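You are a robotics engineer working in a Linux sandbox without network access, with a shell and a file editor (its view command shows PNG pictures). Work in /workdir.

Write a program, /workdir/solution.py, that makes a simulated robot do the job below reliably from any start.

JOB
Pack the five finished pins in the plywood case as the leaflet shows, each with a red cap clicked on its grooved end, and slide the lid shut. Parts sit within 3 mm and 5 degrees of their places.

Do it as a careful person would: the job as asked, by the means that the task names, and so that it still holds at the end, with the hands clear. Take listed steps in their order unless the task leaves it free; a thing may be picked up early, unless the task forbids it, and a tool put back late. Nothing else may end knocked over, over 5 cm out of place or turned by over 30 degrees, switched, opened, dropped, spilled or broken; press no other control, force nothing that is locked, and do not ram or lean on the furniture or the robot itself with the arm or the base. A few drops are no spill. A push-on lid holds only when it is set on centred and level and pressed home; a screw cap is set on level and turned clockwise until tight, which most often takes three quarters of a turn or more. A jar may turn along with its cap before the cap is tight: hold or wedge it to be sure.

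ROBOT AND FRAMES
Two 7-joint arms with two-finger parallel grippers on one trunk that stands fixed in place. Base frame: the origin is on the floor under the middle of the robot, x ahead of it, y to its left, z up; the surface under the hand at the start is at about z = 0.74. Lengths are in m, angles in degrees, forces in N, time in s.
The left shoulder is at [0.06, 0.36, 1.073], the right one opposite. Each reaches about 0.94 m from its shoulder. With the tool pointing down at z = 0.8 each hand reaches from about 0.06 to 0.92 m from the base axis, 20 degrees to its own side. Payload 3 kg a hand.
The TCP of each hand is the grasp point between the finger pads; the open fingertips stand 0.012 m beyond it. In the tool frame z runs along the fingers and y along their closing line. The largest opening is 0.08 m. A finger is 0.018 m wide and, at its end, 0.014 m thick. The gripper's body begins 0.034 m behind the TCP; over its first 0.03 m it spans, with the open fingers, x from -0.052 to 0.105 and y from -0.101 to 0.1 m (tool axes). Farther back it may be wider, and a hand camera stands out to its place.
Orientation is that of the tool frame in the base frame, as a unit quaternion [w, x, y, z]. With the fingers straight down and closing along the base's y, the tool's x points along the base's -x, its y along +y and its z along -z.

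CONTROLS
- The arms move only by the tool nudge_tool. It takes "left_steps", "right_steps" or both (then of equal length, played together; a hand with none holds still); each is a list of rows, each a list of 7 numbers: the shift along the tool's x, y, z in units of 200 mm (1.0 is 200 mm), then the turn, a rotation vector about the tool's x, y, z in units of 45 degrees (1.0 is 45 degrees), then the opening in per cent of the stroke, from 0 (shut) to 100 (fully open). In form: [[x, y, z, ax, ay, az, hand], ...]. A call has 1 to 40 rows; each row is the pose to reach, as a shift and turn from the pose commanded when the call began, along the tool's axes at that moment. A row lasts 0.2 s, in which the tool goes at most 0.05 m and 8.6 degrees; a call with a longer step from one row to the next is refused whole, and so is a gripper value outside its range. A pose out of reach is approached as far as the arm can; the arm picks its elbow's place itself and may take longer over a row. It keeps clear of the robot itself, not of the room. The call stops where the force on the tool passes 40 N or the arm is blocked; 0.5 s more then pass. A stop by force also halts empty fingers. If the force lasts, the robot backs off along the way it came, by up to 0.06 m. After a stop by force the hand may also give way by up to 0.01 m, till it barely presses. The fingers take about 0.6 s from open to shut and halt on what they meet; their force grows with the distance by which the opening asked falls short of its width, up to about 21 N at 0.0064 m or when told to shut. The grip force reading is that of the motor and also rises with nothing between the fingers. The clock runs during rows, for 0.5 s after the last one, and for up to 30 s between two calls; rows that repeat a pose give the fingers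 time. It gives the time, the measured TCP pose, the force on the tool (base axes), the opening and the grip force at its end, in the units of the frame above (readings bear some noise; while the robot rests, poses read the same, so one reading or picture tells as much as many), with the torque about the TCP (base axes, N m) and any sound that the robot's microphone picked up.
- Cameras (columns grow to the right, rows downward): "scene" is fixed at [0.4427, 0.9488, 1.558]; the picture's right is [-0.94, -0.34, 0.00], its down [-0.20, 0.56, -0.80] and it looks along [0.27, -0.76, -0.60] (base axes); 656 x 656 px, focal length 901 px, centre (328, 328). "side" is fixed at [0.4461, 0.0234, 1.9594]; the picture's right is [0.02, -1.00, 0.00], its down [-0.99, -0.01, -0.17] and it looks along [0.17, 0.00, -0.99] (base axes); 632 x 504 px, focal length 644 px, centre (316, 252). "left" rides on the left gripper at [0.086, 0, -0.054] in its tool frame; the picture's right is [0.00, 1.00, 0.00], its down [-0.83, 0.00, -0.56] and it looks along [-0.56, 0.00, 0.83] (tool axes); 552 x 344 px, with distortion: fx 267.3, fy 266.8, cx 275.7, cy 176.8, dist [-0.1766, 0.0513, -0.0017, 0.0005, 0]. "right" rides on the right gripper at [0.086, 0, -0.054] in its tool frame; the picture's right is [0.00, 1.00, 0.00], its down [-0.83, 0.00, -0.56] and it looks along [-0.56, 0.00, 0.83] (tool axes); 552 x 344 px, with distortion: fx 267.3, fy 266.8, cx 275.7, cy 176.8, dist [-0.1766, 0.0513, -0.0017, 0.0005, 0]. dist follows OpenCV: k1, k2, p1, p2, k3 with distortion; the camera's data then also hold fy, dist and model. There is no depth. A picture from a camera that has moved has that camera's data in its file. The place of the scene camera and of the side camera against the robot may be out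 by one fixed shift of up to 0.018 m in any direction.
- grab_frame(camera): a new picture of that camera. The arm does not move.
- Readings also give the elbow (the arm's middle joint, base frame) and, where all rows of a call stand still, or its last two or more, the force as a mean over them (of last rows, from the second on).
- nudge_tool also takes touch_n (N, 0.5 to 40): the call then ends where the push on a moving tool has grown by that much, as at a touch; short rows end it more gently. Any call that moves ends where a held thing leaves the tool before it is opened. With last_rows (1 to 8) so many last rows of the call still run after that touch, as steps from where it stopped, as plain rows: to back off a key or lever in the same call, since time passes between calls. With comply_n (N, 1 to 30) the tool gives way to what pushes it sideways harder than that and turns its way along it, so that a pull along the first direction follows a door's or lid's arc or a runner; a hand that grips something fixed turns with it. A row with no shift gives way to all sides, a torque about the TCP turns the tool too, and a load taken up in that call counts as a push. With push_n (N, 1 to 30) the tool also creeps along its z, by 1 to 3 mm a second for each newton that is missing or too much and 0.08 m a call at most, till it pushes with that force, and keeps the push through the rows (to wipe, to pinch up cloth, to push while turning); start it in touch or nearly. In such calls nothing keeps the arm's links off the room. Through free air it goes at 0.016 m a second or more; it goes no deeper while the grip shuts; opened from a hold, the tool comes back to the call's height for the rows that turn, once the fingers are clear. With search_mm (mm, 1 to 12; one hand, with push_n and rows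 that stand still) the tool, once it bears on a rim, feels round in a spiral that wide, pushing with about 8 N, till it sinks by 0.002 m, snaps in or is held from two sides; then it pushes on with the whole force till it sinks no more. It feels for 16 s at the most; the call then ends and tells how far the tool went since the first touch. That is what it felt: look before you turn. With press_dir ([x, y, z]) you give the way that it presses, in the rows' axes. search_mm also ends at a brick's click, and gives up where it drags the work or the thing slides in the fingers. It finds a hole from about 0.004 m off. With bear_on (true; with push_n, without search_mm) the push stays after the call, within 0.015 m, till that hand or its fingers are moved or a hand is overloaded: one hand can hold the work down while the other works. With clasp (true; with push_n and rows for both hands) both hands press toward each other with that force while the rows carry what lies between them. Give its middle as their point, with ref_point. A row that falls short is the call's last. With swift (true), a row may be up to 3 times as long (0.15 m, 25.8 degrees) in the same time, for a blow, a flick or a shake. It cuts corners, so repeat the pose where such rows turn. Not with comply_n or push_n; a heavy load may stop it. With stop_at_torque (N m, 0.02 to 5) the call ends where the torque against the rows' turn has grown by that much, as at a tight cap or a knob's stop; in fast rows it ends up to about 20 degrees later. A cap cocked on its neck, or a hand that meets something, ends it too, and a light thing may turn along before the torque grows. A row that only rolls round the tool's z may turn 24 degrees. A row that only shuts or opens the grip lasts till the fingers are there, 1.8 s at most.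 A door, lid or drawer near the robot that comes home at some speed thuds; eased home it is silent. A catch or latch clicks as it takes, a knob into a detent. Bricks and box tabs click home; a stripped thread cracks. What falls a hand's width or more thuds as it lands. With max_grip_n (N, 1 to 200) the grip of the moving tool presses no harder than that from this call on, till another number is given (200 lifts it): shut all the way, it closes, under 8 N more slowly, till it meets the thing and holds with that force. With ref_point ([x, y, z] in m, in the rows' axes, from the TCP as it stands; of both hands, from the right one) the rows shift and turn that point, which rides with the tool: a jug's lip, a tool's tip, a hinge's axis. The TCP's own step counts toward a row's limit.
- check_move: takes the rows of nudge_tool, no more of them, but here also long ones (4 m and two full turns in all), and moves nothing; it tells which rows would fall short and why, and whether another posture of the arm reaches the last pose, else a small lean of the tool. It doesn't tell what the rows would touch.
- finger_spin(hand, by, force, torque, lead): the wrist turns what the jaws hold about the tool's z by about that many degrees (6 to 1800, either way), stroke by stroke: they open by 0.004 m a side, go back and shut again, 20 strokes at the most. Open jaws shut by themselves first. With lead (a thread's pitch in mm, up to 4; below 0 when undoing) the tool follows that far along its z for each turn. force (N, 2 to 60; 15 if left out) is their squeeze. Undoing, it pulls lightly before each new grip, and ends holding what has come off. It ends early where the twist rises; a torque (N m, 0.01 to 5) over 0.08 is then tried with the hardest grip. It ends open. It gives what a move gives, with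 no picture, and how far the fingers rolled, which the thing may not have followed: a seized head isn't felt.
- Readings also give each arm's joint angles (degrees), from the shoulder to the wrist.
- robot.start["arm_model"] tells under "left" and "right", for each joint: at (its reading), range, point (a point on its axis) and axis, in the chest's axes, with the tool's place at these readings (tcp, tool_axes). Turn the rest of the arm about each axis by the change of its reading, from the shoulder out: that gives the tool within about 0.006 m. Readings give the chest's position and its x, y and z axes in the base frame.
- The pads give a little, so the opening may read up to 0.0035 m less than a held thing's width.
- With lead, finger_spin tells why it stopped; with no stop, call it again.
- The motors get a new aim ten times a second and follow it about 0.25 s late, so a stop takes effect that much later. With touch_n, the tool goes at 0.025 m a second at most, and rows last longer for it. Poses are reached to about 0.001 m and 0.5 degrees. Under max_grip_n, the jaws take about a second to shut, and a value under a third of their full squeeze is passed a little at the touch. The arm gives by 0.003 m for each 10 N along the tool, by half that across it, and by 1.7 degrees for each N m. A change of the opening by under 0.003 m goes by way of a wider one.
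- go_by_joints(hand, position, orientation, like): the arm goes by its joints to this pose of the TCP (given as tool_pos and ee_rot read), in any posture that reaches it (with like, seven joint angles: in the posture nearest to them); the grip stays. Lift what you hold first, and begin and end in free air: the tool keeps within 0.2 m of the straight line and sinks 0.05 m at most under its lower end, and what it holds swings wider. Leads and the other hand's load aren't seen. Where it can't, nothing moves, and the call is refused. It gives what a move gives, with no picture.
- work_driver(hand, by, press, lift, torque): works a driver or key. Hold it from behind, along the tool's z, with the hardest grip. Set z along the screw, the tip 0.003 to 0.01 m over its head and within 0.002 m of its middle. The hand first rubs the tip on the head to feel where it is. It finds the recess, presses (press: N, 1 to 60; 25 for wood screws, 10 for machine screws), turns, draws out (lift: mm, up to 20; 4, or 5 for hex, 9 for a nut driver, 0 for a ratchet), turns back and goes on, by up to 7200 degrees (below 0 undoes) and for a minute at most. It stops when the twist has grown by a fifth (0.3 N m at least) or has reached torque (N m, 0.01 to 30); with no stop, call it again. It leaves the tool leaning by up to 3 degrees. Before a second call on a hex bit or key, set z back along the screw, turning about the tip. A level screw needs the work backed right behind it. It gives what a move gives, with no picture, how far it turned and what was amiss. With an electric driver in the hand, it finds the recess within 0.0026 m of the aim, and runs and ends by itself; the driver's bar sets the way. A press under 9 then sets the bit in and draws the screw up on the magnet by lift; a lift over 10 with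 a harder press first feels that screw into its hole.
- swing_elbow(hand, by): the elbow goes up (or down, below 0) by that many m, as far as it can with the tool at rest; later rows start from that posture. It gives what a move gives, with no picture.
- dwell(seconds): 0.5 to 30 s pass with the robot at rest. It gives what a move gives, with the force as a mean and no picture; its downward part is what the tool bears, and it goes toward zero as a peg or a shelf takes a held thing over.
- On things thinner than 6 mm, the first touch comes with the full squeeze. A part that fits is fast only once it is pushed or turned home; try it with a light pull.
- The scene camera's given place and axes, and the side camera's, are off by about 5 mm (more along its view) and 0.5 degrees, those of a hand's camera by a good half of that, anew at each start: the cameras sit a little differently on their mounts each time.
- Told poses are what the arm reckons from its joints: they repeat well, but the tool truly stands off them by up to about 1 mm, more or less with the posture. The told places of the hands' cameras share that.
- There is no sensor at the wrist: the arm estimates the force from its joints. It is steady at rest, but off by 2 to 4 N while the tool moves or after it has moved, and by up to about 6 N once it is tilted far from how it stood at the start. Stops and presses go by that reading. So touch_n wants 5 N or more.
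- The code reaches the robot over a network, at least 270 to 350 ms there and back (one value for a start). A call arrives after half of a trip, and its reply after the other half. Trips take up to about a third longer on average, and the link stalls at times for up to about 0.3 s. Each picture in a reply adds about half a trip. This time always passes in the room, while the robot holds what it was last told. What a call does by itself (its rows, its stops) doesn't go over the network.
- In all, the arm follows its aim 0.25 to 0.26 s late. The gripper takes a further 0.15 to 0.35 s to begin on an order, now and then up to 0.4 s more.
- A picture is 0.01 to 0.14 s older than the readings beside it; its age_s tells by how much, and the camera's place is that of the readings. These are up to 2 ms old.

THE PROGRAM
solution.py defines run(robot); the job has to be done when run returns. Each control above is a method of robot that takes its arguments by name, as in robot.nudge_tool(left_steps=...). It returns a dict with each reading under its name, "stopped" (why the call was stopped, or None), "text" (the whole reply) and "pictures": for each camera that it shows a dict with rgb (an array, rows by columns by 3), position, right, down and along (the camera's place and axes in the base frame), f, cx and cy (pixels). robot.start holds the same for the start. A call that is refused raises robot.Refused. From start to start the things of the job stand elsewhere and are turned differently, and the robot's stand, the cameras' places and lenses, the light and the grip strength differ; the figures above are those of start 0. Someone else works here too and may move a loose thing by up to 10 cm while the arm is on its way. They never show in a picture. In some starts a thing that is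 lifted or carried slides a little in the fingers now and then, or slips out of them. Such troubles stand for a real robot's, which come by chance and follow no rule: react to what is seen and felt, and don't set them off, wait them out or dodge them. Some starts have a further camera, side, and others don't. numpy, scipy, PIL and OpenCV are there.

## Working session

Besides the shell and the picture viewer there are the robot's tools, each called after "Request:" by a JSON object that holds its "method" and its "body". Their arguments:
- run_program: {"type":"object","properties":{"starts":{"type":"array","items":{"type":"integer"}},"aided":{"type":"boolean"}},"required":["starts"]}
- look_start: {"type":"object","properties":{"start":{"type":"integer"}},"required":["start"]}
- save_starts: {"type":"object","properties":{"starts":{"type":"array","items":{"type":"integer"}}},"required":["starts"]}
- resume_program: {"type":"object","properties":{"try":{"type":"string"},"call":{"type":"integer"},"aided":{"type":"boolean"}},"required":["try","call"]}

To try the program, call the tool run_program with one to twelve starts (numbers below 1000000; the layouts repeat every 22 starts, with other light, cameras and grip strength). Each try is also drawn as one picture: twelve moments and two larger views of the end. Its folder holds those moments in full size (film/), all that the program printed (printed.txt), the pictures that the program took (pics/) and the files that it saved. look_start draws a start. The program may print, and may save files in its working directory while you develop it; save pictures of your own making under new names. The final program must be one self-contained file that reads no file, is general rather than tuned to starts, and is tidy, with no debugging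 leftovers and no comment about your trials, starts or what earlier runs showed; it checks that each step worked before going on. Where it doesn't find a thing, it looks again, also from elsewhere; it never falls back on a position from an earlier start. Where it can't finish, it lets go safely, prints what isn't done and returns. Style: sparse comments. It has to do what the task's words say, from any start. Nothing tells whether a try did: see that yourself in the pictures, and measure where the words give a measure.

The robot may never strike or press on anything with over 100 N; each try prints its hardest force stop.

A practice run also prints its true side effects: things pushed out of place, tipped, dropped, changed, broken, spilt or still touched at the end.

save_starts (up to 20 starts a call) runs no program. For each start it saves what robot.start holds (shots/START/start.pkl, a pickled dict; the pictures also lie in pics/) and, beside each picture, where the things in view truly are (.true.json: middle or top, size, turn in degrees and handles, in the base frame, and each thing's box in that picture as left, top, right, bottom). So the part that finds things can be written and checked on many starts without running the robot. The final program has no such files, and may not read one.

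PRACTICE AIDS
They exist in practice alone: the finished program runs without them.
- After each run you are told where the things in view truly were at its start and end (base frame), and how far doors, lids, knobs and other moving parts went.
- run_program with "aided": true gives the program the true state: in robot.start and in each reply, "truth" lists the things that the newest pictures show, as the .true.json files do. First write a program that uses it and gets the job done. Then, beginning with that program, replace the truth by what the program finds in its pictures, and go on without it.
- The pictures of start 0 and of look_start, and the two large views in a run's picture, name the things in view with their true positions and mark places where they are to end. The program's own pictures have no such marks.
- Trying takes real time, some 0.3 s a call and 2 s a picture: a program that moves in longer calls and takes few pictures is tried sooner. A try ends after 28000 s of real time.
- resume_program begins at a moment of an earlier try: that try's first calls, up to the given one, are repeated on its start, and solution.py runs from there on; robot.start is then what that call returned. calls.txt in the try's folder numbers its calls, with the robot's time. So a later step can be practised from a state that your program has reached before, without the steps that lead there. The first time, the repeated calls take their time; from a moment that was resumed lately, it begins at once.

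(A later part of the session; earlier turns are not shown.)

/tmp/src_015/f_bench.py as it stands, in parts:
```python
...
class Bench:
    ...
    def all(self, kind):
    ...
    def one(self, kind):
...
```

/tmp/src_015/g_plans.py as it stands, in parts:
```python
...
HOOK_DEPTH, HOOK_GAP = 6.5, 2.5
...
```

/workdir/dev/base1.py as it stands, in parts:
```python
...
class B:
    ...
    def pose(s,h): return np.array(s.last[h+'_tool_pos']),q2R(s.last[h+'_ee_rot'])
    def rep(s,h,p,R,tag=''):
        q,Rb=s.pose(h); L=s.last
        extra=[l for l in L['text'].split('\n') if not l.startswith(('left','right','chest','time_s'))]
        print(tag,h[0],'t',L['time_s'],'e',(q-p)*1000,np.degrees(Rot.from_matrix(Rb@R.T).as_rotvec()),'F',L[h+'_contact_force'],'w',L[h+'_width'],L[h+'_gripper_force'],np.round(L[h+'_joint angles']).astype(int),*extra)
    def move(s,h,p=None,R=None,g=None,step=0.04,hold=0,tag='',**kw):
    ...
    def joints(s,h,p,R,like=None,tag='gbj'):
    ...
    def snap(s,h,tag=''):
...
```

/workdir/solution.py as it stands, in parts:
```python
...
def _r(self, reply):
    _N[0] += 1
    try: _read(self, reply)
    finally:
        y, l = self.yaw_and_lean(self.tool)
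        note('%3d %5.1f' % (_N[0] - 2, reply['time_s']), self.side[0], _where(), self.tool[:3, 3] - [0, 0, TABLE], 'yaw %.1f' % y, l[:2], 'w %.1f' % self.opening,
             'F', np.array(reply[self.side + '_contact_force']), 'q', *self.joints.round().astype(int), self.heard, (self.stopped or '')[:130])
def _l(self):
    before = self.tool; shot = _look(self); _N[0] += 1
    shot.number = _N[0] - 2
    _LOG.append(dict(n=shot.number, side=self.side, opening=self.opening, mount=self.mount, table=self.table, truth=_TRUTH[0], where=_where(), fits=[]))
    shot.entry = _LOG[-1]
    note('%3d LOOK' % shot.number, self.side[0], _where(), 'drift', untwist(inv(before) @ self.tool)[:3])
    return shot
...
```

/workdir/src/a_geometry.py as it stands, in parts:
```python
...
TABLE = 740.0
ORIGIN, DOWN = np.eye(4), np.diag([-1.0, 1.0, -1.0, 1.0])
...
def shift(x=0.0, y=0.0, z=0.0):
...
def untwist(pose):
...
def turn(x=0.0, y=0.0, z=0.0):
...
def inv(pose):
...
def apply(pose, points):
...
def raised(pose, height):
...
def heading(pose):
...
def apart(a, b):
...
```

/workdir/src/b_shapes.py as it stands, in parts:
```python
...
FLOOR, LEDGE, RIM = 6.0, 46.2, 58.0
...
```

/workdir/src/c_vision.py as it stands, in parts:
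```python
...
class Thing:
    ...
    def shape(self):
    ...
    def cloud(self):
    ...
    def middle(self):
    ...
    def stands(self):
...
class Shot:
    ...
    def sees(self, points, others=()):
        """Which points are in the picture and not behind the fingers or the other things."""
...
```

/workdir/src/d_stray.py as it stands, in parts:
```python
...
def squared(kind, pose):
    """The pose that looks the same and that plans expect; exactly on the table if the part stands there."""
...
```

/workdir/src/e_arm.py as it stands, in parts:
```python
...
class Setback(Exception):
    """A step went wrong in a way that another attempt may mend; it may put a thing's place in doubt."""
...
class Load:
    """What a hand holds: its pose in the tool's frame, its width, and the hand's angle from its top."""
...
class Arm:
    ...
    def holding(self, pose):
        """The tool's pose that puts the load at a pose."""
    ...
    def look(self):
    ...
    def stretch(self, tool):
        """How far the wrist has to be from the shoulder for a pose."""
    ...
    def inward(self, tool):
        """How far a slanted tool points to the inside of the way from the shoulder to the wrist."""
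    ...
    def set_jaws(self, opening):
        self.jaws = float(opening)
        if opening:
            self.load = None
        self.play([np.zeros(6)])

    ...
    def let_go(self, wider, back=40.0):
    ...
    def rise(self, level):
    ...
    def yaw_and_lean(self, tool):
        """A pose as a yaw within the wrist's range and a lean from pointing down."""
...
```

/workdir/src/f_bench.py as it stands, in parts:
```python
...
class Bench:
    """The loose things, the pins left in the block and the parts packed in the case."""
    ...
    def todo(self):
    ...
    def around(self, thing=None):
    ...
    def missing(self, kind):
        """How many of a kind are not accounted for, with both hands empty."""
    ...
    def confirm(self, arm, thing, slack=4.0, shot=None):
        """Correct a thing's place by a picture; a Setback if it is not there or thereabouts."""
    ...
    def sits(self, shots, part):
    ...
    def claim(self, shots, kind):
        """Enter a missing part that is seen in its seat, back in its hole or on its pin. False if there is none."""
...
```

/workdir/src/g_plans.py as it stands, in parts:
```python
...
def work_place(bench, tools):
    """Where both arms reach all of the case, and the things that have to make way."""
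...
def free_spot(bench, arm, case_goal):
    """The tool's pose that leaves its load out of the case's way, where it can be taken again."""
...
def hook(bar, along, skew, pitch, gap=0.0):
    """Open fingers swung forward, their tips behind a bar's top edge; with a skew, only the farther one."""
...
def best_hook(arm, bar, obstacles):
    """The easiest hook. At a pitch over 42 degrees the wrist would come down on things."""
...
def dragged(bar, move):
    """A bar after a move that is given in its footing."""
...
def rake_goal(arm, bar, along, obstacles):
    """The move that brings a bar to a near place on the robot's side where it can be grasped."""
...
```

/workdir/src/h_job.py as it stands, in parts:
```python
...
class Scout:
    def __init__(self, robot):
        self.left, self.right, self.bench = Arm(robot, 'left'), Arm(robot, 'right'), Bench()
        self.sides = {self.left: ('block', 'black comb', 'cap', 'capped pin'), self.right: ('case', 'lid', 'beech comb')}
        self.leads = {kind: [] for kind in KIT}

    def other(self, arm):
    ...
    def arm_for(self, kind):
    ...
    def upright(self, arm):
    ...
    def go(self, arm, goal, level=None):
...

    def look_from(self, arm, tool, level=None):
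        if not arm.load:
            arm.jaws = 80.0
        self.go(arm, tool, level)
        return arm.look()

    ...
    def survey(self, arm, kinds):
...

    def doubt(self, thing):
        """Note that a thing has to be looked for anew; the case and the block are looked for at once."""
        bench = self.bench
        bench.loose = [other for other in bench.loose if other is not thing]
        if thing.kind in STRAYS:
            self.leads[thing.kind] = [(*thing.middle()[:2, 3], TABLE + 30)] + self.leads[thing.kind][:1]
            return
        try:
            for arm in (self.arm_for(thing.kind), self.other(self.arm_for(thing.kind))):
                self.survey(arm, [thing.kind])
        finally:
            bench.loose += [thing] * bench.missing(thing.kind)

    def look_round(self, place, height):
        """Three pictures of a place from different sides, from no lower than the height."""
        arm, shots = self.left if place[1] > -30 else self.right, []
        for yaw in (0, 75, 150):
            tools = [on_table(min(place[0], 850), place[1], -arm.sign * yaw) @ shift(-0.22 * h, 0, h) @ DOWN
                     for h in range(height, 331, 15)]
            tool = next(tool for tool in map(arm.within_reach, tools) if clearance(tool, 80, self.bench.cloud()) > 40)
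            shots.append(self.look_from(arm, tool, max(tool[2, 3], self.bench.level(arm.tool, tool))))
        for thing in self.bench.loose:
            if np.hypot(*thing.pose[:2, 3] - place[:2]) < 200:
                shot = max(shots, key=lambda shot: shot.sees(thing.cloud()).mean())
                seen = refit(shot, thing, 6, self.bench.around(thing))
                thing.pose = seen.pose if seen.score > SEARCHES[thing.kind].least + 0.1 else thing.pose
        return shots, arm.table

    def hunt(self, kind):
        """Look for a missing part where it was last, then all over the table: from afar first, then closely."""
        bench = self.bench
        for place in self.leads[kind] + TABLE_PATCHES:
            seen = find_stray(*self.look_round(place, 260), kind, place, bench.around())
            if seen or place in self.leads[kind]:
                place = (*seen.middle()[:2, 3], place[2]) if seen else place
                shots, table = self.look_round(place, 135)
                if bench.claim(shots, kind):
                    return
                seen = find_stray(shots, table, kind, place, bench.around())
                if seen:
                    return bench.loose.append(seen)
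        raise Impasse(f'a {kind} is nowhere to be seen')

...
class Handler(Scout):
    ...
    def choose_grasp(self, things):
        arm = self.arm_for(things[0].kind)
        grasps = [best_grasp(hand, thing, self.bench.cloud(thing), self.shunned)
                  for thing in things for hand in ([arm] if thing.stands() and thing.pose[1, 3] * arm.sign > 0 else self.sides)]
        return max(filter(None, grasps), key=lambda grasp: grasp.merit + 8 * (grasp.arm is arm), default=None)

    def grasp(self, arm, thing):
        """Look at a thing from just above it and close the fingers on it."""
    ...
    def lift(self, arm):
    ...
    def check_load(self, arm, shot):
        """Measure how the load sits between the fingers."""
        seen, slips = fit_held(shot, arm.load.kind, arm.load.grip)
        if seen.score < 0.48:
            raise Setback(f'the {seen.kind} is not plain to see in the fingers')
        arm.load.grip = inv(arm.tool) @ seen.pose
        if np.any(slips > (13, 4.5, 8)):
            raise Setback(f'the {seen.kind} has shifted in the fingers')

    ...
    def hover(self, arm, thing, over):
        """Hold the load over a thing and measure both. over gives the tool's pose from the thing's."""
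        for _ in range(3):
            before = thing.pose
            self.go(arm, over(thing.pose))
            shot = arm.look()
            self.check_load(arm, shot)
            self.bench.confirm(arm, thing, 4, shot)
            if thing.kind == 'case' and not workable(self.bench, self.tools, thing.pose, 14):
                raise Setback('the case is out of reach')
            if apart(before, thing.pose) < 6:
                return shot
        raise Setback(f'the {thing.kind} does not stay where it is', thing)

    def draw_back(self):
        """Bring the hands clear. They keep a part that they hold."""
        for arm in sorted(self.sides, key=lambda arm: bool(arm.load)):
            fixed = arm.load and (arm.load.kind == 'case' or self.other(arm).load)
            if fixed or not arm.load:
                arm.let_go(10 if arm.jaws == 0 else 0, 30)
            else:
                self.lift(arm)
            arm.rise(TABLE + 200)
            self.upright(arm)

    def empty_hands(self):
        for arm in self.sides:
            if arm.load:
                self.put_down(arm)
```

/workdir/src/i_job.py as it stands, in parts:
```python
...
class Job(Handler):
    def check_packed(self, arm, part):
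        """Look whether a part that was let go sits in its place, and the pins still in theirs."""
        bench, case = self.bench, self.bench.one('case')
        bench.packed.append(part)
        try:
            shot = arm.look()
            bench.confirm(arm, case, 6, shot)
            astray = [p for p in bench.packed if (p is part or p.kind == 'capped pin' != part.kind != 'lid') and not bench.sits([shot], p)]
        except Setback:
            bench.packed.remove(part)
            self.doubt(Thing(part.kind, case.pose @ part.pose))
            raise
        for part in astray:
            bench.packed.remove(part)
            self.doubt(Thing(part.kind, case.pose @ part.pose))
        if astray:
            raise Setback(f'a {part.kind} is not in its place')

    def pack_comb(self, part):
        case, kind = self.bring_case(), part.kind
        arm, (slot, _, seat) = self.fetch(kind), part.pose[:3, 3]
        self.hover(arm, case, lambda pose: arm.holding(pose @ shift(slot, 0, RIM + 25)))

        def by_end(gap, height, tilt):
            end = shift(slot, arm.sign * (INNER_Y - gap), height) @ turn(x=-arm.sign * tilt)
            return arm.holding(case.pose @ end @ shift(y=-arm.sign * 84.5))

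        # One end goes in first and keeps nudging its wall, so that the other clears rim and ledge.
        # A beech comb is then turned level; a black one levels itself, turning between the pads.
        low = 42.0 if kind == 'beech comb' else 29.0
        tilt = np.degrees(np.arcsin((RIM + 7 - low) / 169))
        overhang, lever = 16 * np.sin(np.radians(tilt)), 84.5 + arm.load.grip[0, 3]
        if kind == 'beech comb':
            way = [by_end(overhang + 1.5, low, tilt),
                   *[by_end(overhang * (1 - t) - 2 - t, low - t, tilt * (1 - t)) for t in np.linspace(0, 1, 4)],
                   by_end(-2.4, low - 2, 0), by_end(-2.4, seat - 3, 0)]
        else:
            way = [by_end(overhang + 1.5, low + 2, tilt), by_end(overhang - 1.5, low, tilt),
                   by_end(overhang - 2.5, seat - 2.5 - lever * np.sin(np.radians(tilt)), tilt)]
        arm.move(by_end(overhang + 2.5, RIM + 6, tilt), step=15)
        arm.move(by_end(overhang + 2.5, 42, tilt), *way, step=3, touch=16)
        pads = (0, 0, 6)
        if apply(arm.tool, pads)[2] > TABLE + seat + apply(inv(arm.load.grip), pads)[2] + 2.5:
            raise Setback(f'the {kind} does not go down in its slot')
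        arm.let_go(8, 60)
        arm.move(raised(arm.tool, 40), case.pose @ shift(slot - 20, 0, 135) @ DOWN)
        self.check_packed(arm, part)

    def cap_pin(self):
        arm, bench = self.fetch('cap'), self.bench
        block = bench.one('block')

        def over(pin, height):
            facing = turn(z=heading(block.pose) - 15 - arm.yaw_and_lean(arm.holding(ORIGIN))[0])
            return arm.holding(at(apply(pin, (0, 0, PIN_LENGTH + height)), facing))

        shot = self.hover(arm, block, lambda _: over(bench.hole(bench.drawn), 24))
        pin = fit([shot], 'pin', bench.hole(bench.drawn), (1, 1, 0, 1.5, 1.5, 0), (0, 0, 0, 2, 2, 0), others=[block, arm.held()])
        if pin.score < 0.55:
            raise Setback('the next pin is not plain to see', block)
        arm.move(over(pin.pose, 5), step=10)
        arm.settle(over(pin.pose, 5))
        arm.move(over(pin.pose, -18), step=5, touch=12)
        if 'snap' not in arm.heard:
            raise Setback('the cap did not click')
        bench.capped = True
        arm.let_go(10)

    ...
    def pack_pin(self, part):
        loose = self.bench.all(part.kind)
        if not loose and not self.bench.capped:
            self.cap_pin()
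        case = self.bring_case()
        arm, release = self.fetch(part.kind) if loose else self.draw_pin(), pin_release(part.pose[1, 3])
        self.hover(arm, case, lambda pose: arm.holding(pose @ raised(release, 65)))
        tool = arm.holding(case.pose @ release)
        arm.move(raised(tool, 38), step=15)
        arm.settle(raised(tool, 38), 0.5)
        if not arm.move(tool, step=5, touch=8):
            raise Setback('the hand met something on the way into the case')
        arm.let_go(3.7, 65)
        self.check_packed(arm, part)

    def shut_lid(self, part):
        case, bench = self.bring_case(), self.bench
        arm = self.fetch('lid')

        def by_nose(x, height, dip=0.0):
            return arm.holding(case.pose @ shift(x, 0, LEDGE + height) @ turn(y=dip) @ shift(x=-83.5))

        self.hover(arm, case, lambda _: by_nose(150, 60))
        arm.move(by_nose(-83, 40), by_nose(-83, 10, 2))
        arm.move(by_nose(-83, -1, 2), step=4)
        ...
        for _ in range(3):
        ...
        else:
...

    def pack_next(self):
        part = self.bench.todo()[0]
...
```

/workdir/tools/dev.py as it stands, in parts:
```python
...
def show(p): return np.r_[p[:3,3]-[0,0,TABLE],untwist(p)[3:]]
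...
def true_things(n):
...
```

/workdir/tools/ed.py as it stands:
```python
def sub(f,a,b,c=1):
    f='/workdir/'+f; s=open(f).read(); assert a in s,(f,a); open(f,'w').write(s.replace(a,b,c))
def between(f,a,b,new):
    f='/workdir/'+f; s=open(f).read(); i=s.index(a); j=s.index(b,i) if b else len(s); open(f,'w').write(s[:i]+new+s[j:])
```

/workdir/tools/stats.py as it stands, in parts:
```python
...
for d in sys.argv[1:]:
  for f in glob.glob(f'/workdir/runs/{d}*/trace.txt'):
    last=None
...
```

```bash
cd /workdir && ./py - <<'EOF'
from ed import *
sub('src/e_arm.py','self.jaws = float(opening)\n','self.jaws = min(float(opening), 80.0)\n')
between('src/h_job.py','    def doubt(self','    def look_round','''    def doubt(self, thing):
        """Note that a part has to be looked for anew; the case and the block are looked for at once."""
        bench, kind = self.bench, thing.kind
        thing = thing if kind in STRAYS else bench.one(kind)
        bench.loose = [other for other in bench.loose if other is not thing]
        if kind in STRAYS:
            self.leads[kind] = [(*thing.middle()[:2, 3], TABLE + 30)] + self.leads[kind][:1]
            return
        try:
            self.survey(self.arm_for(kind), [kind])
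            self.survey(self.other(self.arm_for(kind)), [kind])
        finally:
            bench.loose += [thing] * bench.missing(kind)

    def review(self, shots, parts=()):
        """Whether those packed parts, and the packed pins in plain view, sit in their places."""
        bench, before = self.bench, len(self.bench.packed)
        for part in list(bench.packed):
            there = Thing(part.kind, bench.one('case').pose @ part.pose)
            axis = apply(there.pose, [(6, 0, z) for z in range(5, 150, 10)])
            plain = part.kind == 'capped pin' and any(shot.sees(axis, bench.around(part)).mean() > 0.7 for shot in shots)
            if (plain or part in parts) and not bench.sits(shots, part):
                bench.packed.remove(part)
                self.doubt(there)
        return len(bench.packed) == before

''')
sub('src/h_job.py','''                if bench.claim(shots, kind):
                    return
                seen = find_stray(shots, table, kind, place, bench.around())
                if seen:
                    return bench.loose.append(seen)
''','''                if not bench.claim(shots, kind):
                    seen = find_stray(shots, table, kind, place, bench.around())
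                    if not seen:
                        continue
                    bench.loose.append(seen)
                return self.review(shots)
''')
sub('src/h_job.py','grasp.merit + 8 * (grasp.arm is arm)','grasp.merit + 12 * (grasp.arm is arm)')
sub('src/h_job.py','''        """Hold the load over a thing and measure both. over gives the tool's pose from the thing's."""''','''        """Hold the load over a thing and measure both; over() gives the tool's pose."""''')
sub('src/h_job.py','self.go(arm, over(thing.pose))','self.go(arm, over())')
between('src/h_job.py','    def draw_back','    def empty_hands','''    def draw_back(self):
        """Bring the hands clear. They keep a part that they hold."""
        for arm in sorted(self.sides, key=lambda arm: bool(arm.load)):
            if arm.tool[2, 3] < TABLE + 220:
                if arm.load and arm.load.kind != 'case':
                    self.lift(arm)
                else:
                    arm.let_go(10 if arm.jaws == 0 else 0, 30)
                arm.rise(TABLE + 225)
            self.upright(arm)

''')
between('src/i_job.py','    def check_packed','    def pack_comb','''    def check_packed(self, arm, part):
        shot = arm.look()
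        self.bench.packed.append(part)
        with suppress(Setback):
            self.bench.confirm(arm, self.bench.one('case'), 6, shot)
        if not self.review([shot], [part]):
            raise Setback(f'not all is in its place after the {part.kind} was let go')

''')
sub('src/i_job.py','lambda pose: arm.holding(pose @ shift(slot, 0, RIM + 25))','lambda: arm.holding(case.pose @ shift(slot, 0, RIM + 25))')
sub('src/i_job.py','lambda _: over(','lambda: over(')
sub('src/i_job.py','lambda pose: arm.holding(pose @ raised(release, 65))','lambda: arm.holding(case.pose @ raised(release, 65))')
sub('src/i_job.py','lambda _: by_nose','lambda: by_nose')
EOF
cat > dev/debug.py <<'EOF'


import pickle as _pk, sys as _sys, time as _time
np.set_printoptions(precision=1, suppress=True, linewidth=220)
_LOG = []; _OUT = open('trace.txt', 'w'); _N = [0]; _SNAP = {}; _JOB = [None]
def _where(depth=2):
    f = _sys._getframe(depth); names = []
    while f and len(names) < 3:
        n = f.f_code.co_name
        if not n.startswith(('_', '<')) and n not in ('move', 'play', 'read', 'work', 'pack_next', 'look_from', 'refit'): names.append(n)
        f = f.f_back
    return '<'.join(names)
def note(*a):
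    print(*a, file=_OUT); _OUT.flush()
def _show(p): return np.r_[p[:3, 3] - [0, 0, TABLE], untwist(p)[3:]]
_read, _look, _fit = Arm.read, Arm.look, fit
def _r(self, reply):
    _N[0] += 1
    try: _read(self, reply)
    finally:
        y, l = self.yaw_and_lean(self.tool)
        note('%3d %5.1f' % (_N[0] - 2, reply['time_s']), self.side[0], _where(), self.tool[:3, 3] - [0, 0, TABLE], 'yaw %.1f' % y, l[:2], 'w %.1f' % self.opening,
             'F', np.array(reply[self.side + '_contact_force']), 'q', *self.joints.round().astype(int), self.heard, (self.stopped or '')[:130])
def _state(job):
    b = job.bench
    return dict(loose=[(t.kind, t.pose, t.score) for t in b.loose], packed=[SEATING.index(p) for p in b.packed], drawn=b.drawn, capped=b.capped, home=job.home,
                leads=job.leads.copy(), arms=[(a.mount, a.table, a.jaws, a.load and (a.load.kind, a.load.grip, a.load.width, a.load.side)) for a in (job.left, job.right)])
def _l(self):
    before = self.tool; shot = _look(self); _N[0] += 1
    shot.number = _N[0] - 2
    _LOG.append(dict(n=shot.number, side=self.side, opening=self.opening, mount=self.mount, table=self.table, truth=_TRUTH[0], where=_where(), fits=[],
                     state=_JOB[0] and _state(_JOB[0])))
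    shot.entry = _LOG[-1]
    note('%3d LOOK' % shot.number, self.side[0], _where(), 'drift', untwist(inv(before) @ self.tool)[:3])
    return shot
_TRUTH = [None]
def _p(self):
    r = self.robot.grab_frame(camera=self.side); _TRUTH[0] = r.get('truth'); return r['pictures'][self.side]
Arm.picture = _p
_NAMES = {'case': ('case', 29), 'lid': ('lid', 12), 'beech comb': ('beech', 10), 'black comb': ('black', 8.5), 'cap': ('cap', 9), 'pin': ('pin', 75), 'capped pin': ('pin', 75)}
def _true(t):
    if not _TRUTH[0] or t.kind not in _NAMES: return ''
    name, h = _NAMES[t.kind]; c = apply(t.pose, (0, 0, h))
    T = [o for o in _TRUTH[0] if name in o['name']]
    if not T: return ''
    o = min(T, key=lambda o: np.linalg.norm(1000 * np.array(o['centre']) - c))
    return 'ERR %s tilt %s/%.0f' % (c - 1000 * np.array(o['centre']), o['tilt'], np.degrees(np.arccos(t.pose[2, 2].clip(-1, 1)))) + ('' if 'pin' in t.kind or t.kind == 'cap' else ' yaw %.1f' % (heading(t.pose) - o['yaw'] - 90))
def _tell(shots, t, guess, ab=np.eye(4)):
    for shot in shots:
        if hasattr(shot, 'entry'): shot.entry['fits'].append((t.kind, t.pose, t.score))
    note('      fit', _where(3), t.kind, _show(t.pose), 'd', untwist(inv(guess @ ab) @ t.pose @ ab), '%.2f' % t.score, _true(t))
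    return t
def fit(shots, kind, guess, give, spans=None, about=ORIGIN, others=()):
    t = _fit(shots, kind, guess, give, spans, about, others)
    f = _sys._getframe(1)
    if {f.f_code.co_name, f.f_back.f_code.co_name} & {'fit_held', 'refit', 'find_stray'}: return t
    return _tell(shots, t, guess, about)
_fit_held, _refit, _find_stray = fit_held, refit, find_stray
def fit_held(shot, kind, grip):
    t, s = _fit_held(shot, kind, grip)
    return _tell([shot], t, shot.tool @ grip, inv(grip) @ shift(z=4)), s
def refit(shot, thing, slack, others):
    return _tell([shot], _refit(shot, thing, slack, others), thing.pose, thing.shape.middle)
def find_stray(shots, table, kind, place, known):
    t0 = _time.time(); t = _find_stray(shots, table, kind, place, known)
    shots[-1].entry['stray'] = (kind, place, [(k.kind, k.pose) for k in known])
    note('      STRAY', kind, np.array(place), 'found' if t else 'none', '%.0fs' % (_time.time() - t0))
    return t and _tell(shots, t, t.pose)
Arm.read, Arm.look = _r, _l
_init, _next, _draw_back = Job.__init__, Job.pack_next, Job.draw_back
def _i(self, robot):
    _init(self, robot); _JOB[0] = self
    s = globals().get('RESUME')
    if s:
        s = _pk.loads(s); b = self.bench; _N[0] += s['n']
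        b.loose, b.packed, b.drawn, b.capped, self.home, self.leads = [Thing(*t) for t in s['loose']], [SEATING[k] for k in s['packed']], s['drawn'], s['capped'], s['home'], s['leads']
        for a, (mount, table, jaws, load) in zip((self.left, self.right), s['arms']):
            a.mount, a.table, a.jaws, a.load = mount, table, jaws, load and Load(*load)
def _n(self):
    _SNAP[_N[0] - 2] = dict(_state(self), n=_N[0] - 2); note('      SNAP', _N[0] - 2, self.bench.todo()[0].kind, len(self.bench.packed))
    _next(self)
Job.__init__, Job.pack_next = _i, _n
_print = print
def print(*a, **k):
    if 'file' not in k: _print('[%d]' % (_N[0] - 2), *a); _print('#####', *a, file=_OUT)
    else: _print(*a, **k)
_run = run
def run(robot):
    try: _run(robot)
    finally: _pk.dump(_LOG, open('log.pkl', 'wb')); _pk.dump(_SNAP, open('snap.pkl', 'wb'))
EOF
cat > tools/snap.py <<'EOF'
# snap.py RUN n -> dev/x_resume.py
import pickle,sys
S=pickle.load(open('/workdir/runs/%s/snap.pkl'%sys.argv[1],'rb'))
if len(sys.argv)<3: print([(n,len(s['packed'])) for n,s in S.items()])
else: open('/workdir/dev/x_resume.py','w').write('\nRESUME = %r\n'%pickle.dumps(S[int(sys.argv[2])]))
EOF
cat > tools/plan_test.py <<'EOF'
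from dev import *
import layouts
class R:
    start=pickle.load(open('/workdir/shots/0/start.pkl','rb'))
lean=lambda t:np.degrees(np.arccos(np.clip(-t[2,2],-1,1)))
job=Job(R)
for n in (map(int,sys.argv[1:]) if sys.argv[1:] else range(22)):
    t0=time.time()
    b=job.bench=Bench(); b.loose=true_things(n); case=b.one('case')
    try: goal,bl=work_place(b,job.tools)
    except Setback as e: print(n,e); continue
    out=f'{n} {show(case.pose)[[0,1,5]].round().astype(int)}->{show(goal)[[0,1,5]].round().astype(int)} {[t.kind for t in bl] or ""}'
    for t in bl:
        g=job.choose_grasp([t])
        if not g: out+=' NOGRASP'; continue
        arm=g.arm; arm.load=g.hold.load; b.loose.remove(t); arm.tool=t.pose@g.hold.tool; p0=t.pose
        t.pose=squared(t.kind,free_spot(b,arm,goal)@arm.load.grip); arm.load=None; b.loose.append(t)
        out+=' %.0f>%.0f%s '%(g.merit,apart(p0,t.pose),'' if t.stands() else 'NOSTAND')
    case.pose=goal
    def combs(kind):
        o=''
        for k in range(2):
          try:
            for _ in range(6):
                g=job.choose_grasp(b.all(kind))
                if g: break
                t=min(b.all(kind),key=lambda c:c.pose[0,3]); arm=job.left if t.pose[1,3]>0 else job.right
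                al,sk,p=best_hook(arm,t,b.cloud()); o+=' [%d %d %d s%.0f i%.0f'%(al,sk,p,arm.stretch(hook(t,al,sk,p,HOOK_GAP)),arm.inward(hook(t,al,sk,p,HOOK_GAP)))
                if sk: share = 32 / (1 + (al / 45) ** 2); mv=shift(x=-share) @ turn(z=np.degrees(share * al / 45 ** 2))
                else: mv=rake_goal(arm,t,al,b.cloud(t))
                gl=dragged(t,mv).pose; o+=' d%.0f]'%apart(gl,t.pose); t.pose=gl
            o+=' %s%.0f/l%.0f/%.0f'%(g.arm.side[0],g.merit,lean(g.thing.pose@g.hold.tool),-g.hold.load.grip[0,3]); b.loose.remove(g.thing)
          except Setback as e: o+=' '+str(e).upper(); b.loose.remove(t)
        return o
    out+=combs('beech comb')+' |'
    for k in range(5):
        g=job.choose_grasp(b.all('cap')); out+=' %s%.0f'%(g.arm.side[0],g.merit) if g else ' NOCAP'; b.loose.remove(g.thing); b.drawn+=1
    out+=' |'+combs('black comb'); g=job.choose_grasp(b.all('lid')); out+=' lid %.0f'%g.merit if g else ' NOLID'
    print(out,'%.0fs'%(time.time()-t0),flush=True)
EOF
tools/build.sh && ./py tools/plan_test.py
```

```text
1848 solution.py
0 [792 -37  -6]->[670 -60  -6]  r9/l4/16 [-28 0 42 s695 i-12 d85] r10/l0/16 | l10 l10 l10 l10 l9 | l-2/l8/16 [0 0 36 s690 i-15 d68] l9/l4/16 lid 10 1s
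1 [751  -5 -15]->[670 -70   0]  r10/l0/16 r9/l4/16 | l10 l10 l10 l10 l9 | l7/l4/16 [-12 36 42 s704 i-25 d30] [0 20 42 s694 i7 d32] l-3/l8/48 lid 10 1s
2 [750 -29   8]->[690 -30   6]  r10/l0/16 [0 0 30 s676 i-0 d50] r10/l0/16 | l10 l10 l10 l10 l5 | l4/l8/16 [0 36 42 s702 i-23 d32] [0 0 36 s690 i16 d55] l9/l4/16 lid 10 1s
3 [785 -41   5]->[680 -50   6]  r10/l0/16 [0 0 30 s669 i8 d45] r10/l0/16 | l10 l10 l10 l10 l10 | l7/l4/16 [0 0 30 s692 i-16 d45] l9/l4/16 lid 10 0s
4 [780 -31   4]->[680 -50   6]  r10/l0/16 [0 0 42 s691 i24 d80] r10/l0/16 | l10 l10 l10 l10 l4 | l4/l8/16 [28 0 42 s691 i-33 d65] l9/l4/16 lid 10 1s
5 [755 -14   8]->[680 -40  18]  r10/l0/16 [0 0 30 s692 i-11 d60] r10/l0/16 | l10 l10 l9 l9 l9 | l5/l4/16 [0 0 42 s695 i-11 d65] l9/l4/16 lid 10 0s
6 [798 -45   1]->[690 -40   0]  r10/l0/16 [0 0 42 s696 i-27 d75] r10/l0/16 | l10 l10 l9 l10 l9 | l2/l8/16 [28 0 42 s702 i-35 d68] l2/l8/16 lid 10 1s
7 [754   6   8]->[700   0   6]  r9/l4/16 [0 0 30 s690 i-10 d60] r10/l0/16 | l10 l10 l10 l9 l0 | l6/l4/16 [28 0 42 s694 i-21 d60] l2/l8/16 lid 10 2s
8 [780 -42   9]->[670 -60  12]  r10/l0/16 [0 0 36 s694 i-5 d75] r10/l0/16 | l10 l10 l10 l9 l9 | l2/l8/16 [0 0 36 s691 i-13 d45] l2/l8/16 lid 10 1s
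9 [832   0  -1]->[700 -20   0] ['cap'] 4>134  r10/l0/16 r9/l4/16 | l10 l10 l10 l10 l10 | l9/l4/16 [0 0 36 s688 i-7 d70] l10/l0/16 lid 10 1s
10 [791 -32   0]->[690 -40   0]  r10/l0/16 [0 0 36 s687 i-32 d55] r10/l0/16 | l10 l10 l10 l10 l10 | l10/l0/16 [28 20 42 s709 i-30 d23] [28 0 42 s696 i-31 d85] l10/l0/16 lid 10 0s
11 [789 -21 -16]->[680 -50   6]  r10/l0/16 r9/l4/16 | l10 l10 l10 l10 l9 | l4/l8/16 [0 20 42 s701 i-36 d32] [0 0 36 s690 i-16 d55] l3/l4/16 lid 10 1s
12 [755 -26  -7]->[690 -30  -6]  r10/l0/16 [0 0 30 s690 i5 d60] r10/l0/16 | l10 l10 l10 l9 l6 | l9/l0/16 [16 0 42 s693 i-20 d65] l9/l4/16 lid 10 1s
13 [787 -19 -31]->[680 -50   0]  r10/l0/16 [0 0 30 s681 i-2 d55] r10/l0/16 | l10 l10 l10 l9 l4 | l10/l0/16 [0 0 30 s665 i-1 d35] l10/l0/16 lid 10 1s
14 [781 -22 -28]->[700   0 -24] ['cap'] 10>51  r10/l0/16 [12 -36 42 s704 i-33 d30] [0 0 42 s691 i20 d70] r10/l0/16 | l10 l10 l10 l10 l9 | l4/l8/16 [0 20 42 s691 i-19 d32] [0 0 30 s683 i2 d55] l10/l0/16 lid 10 1s
15 [752  -9  -3]->[680 -40  18]  r10/l0/16 r2/l8/48 | l10 l10 l10 l9 l0 | l10/l0/16 [0 0 30 s668 i-3 d40] l10/l0/16 lid 10 2s
16 [793 -28 -22]->[700  10 -24]  r10/l0/16 [0 0 36 s694 i-34 d60] r10/l0/16 | l10 l10 l10 l10 l10 | l10/l0/16 [0 20 42 s694 i-25 d32] [0 0 30 s688 i-5 d60] l10/l0/16 lid 10 0s
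17 [809 -49   1]->[660 -70   6] ['beech comb'] 5>294  r10/l0/16 r10/l0/16 | l10 l10 l10 l10 l9 | l3/l0/-16 [0 0 30 s693 i-16 d60] l10/l0/16 lid 10 1s
18 [777 -28  -9]->[680 -30 -12]  r10/l0/16 r2/l8/48 | l10 l10 l10 l10 l10 | l7/l4/16 [12 20 42 s702 i-41 d30] [0 0 42 s695 i-34 d55] l7/l4/16 lid 10 0s
19 [763 -44   8]->[680 -50   6] ['cap'] 10>96  r10/l0/16 [-12 -20 42 s698 i-27 d30] [0 0 36 s690 i-19 d65] r10/l0/16 | l10 l10 l10 l9 l9 | l10/l0/16 [16 0 42 s695 i-20 d65] l8/l4/16 lid 10 2s
20 [753 -26 -20]->[690 -30   0]  r3/l0/16 r7/l8/16 | l10 l10 l10 l10 l10 | l-6/l4/48 [0 36 42 s710 i-32 d32] [0 0 42 s692 i8 d50] l2/l8/16 lid 10 1s
21 [810 -49   1]->[660 -70   6] ['cap'] 10>47  r10/l0/16 r7/l8/16 | l10 l10 l10 l9 l8 | l4/l8/16 [0 0 42 s698 i-3 d85] l9/l0/16 lid 10 1s
```

Request:
{"method": "run_program", "body": {"starts": [6,7], "aided": true}}

```text
start 6: the program ran to its end; ended at 911 s after 426 calls; force stops 0; side effects: none; picture: runs/018_start6/film.png
truly, at the start (base frame, m): plywood case middle [0.798, -0.045, 0.769], turned -89.0 degrees; beech comb middle [0.904, -0.251, 0.75], turned -106.0 degrees; black comb middle [0.849, 0.226, 0.748], turned -93.0 degrees; beech comb middle [0.795, -0.291, 0.75], turned -88.0 degrees; black comb middle [0.919, 0.233, 0.748], turned -67.0 degrees; finished steel pin middle [0.757, 0.337, 0.823], turned -84.0 degrees; finished steel pin middle [0.761, 0.292, 0.823], turned -84.0 degrees; finished steel pin middle [0.766, 0.247, 0.823], turned -84.0 degrees; finished steel pin middle [0.771, 0.202, 0.823], turned -84.0 degrees; finished steel pin middle [0.776, 0.158, 0.823], turned -84.0 degrees; sliding plywood lid middle [0.646, -0.347, 0.752], turned -75.0 degrees; red end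 cap middle [0.557, 0.307, 0.749], turned -97.0 degrees; red end cap middle [0.685, 0.166, 0.749], turned -61.0 degrees; red end cap middle [0.585, 0.128, 0.749], turned -121.0 degrees; red end cap middle [0.588, 0.208, 0.749], turned -61.0 degrees; red end cap middle [0.592, 0.17, 0.749], turned -59.0 degrees
truly, at the end (base frame, m): plywood case middle [0.69, -0.017, 0.769], turned -93.0 degrees; beech comb middle [0.653, -0.015, 0.756], turned -93.0 degrees; black comb middle [0.728, -0.02, 0.775], turned -93.0 degrees; beech comb middle [0.728, -0.02, 0.756], turned -93.0 degrees; black comb middle [0.56, 0.106, 0.748], turned -90.0 degrees; finished steel pin middle [0.695, 0.046, 0.766], turned -93.0 degrees; finished steel pin middle [0.686, -0.081, 0.766], turned -93.0 degrees; finished steel pin middle [0.692, 0.015, 0.766], turned -93.0 degrees; finished steel pin middle [0.688, -0.049, 0.766], turned -93.0 degrees; finished steel pin middle [0.69, -0.017, 0.766], turned -93.0 degrees; sliding plywood lid middle [0.646, -0.347, 0.752], turned -75.0 degrees; red end cap middle [0.764, 0.042, 0.766], turned -93.0 degrees; red end cap middle [0.755, -0.085, 0.766], turned -93.0 degrees; red end cap middle [0.759, -0.021, 0.766], turned -93.0 degrees; red end cap middle [0.761, 0.01, 0.766], turned 87.0 degrees; red end cap middle [0.757, -0.053, 0.766], turned 87.0 degrees
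[254] Setback: the black comb does not go down in its slot.
[270] Setback: the black comb does not go down in its slot.
[308] Setback: the left arm did not get there (None).
[309] Setback: the left arm did not get there (None).
[312] Setback: the black comb left the fingers.
[337] Setback: the black comb does not go down in its slot.
[353] Setback: the black comb does not go down in its slot.
[369] Setback: the black comb does not go down in its slot.
[385] Setback: the black comb does not go down in its slot.
[401] Setback: the black comb does not go down in its slot.
[417] Setback: the black comb does not go down in its slot.
[417] Not done, as there were too many setbacks. Still to go in: 1 x black comb, 1 x lid.

start 7: the program ran to its end; ended at 763 s after 362 calls; force stops 0; side effects: none; picture: runs/018_start7/film.png
truly, at the start (base frame, m): plywood case middle [0.754, 0.006, 0.769], turned -82.0 degrees; beech comb middle [0.888, -0.263, 0.75], turned -92.0 degrees; black comb middle [0.842, 0.266, 0.748], turned -88.0 degrees; beech comb middle [0.837, -0.271, 0.75], turned -82.0 degrees; black comb middle [0.904, 0.202, 0.748], turned -81.0 degrees; finished steel pin middle [0.763, 0.381, 0.823], turned -92.0 degrees; finished steel pin middle [0.762, 0.336, 0.823], turned -92.0 degrees; finished steel pin middle [0.76, 0.291, 0.823], turned -92.0 degrees; finished steel pin middle [0.758, 0.246, 0.823], turned -92.0 degrees; finished steel pin middle [0.756, 0.201, 0.823], turned -92.0 degrees; sliding plywood lid middle [0.688, -0.335, 0.752], turned -91.0 degrees; red end cap middle [0.56, 0.284, 0.749], turned -65.0 degrees; red end cap middle [0.55, 0.202, 0.749], turned -94.0 degrees; red end cap middle [0.646, 0.254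, 0.749], turned -103.0 degrees; red end cap middle [0.682, 0.158, 0.749], turned -89.0 degrees; red end cap middle [0.616, 0.144, 0.749], turned -66.0 degrees
truly, at the end (base frame, m): plywood case middle [0.801, 0.039, 0.769], turned -81.0 degrees; beech comb middle [0.764, 0.033, 0.756], turned -81.0 degrees; black comb middle [0.839, 0.045, 0.775], turned 99.0 degrees; beech comb middle [0.839, 0.045, 0.756], turned -81.0 degrees; black comb middle [0.764, 0.033, 0.775], turned -81.0 degrees; finished steel pin middle [0.791, 0.102, 0.766], turned -81.0 degrees; finished steel pin middle [0.811, -0.025, 0.766], turned -81.0 degrees; finished steel pin middle [0.795, 0.07, 0.766], turned -81.0 degrees; finished steel pin middle [0.805, 0.007, 0.766], turned -81.0 degrees; finished steel pin middle [0.8, 0.039, 0.766], turned -81.0 degrees; sliding plywood lid middle [0.797, 0.038, 0.798], turned -81.0 degrees; red end cap middle [0.859, 0.113, 0.766], turned -81.0 degrees; red end cap middle [0.879, -0.014, 0.766], turned -81.0 degrees; red end cap middle [0.864, 0.081, 0.766], turned -81.0 degrees; red end cap middle [0.868, 0.05, 0.766], turned 99.0 degrees; red end cap middle [0.874, 0.018, 0.766], turned 99.0 degrees
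[20] Setback: the case is not where it was.
[206] Setback: the capped pin has shifted in the fingers.
[215] Setback: the capped pin cannot be grasped where it is.
[283] Setback: the black comb does not go down in its slot.
[322] Setback: the black comb does not go down in its slot.
```

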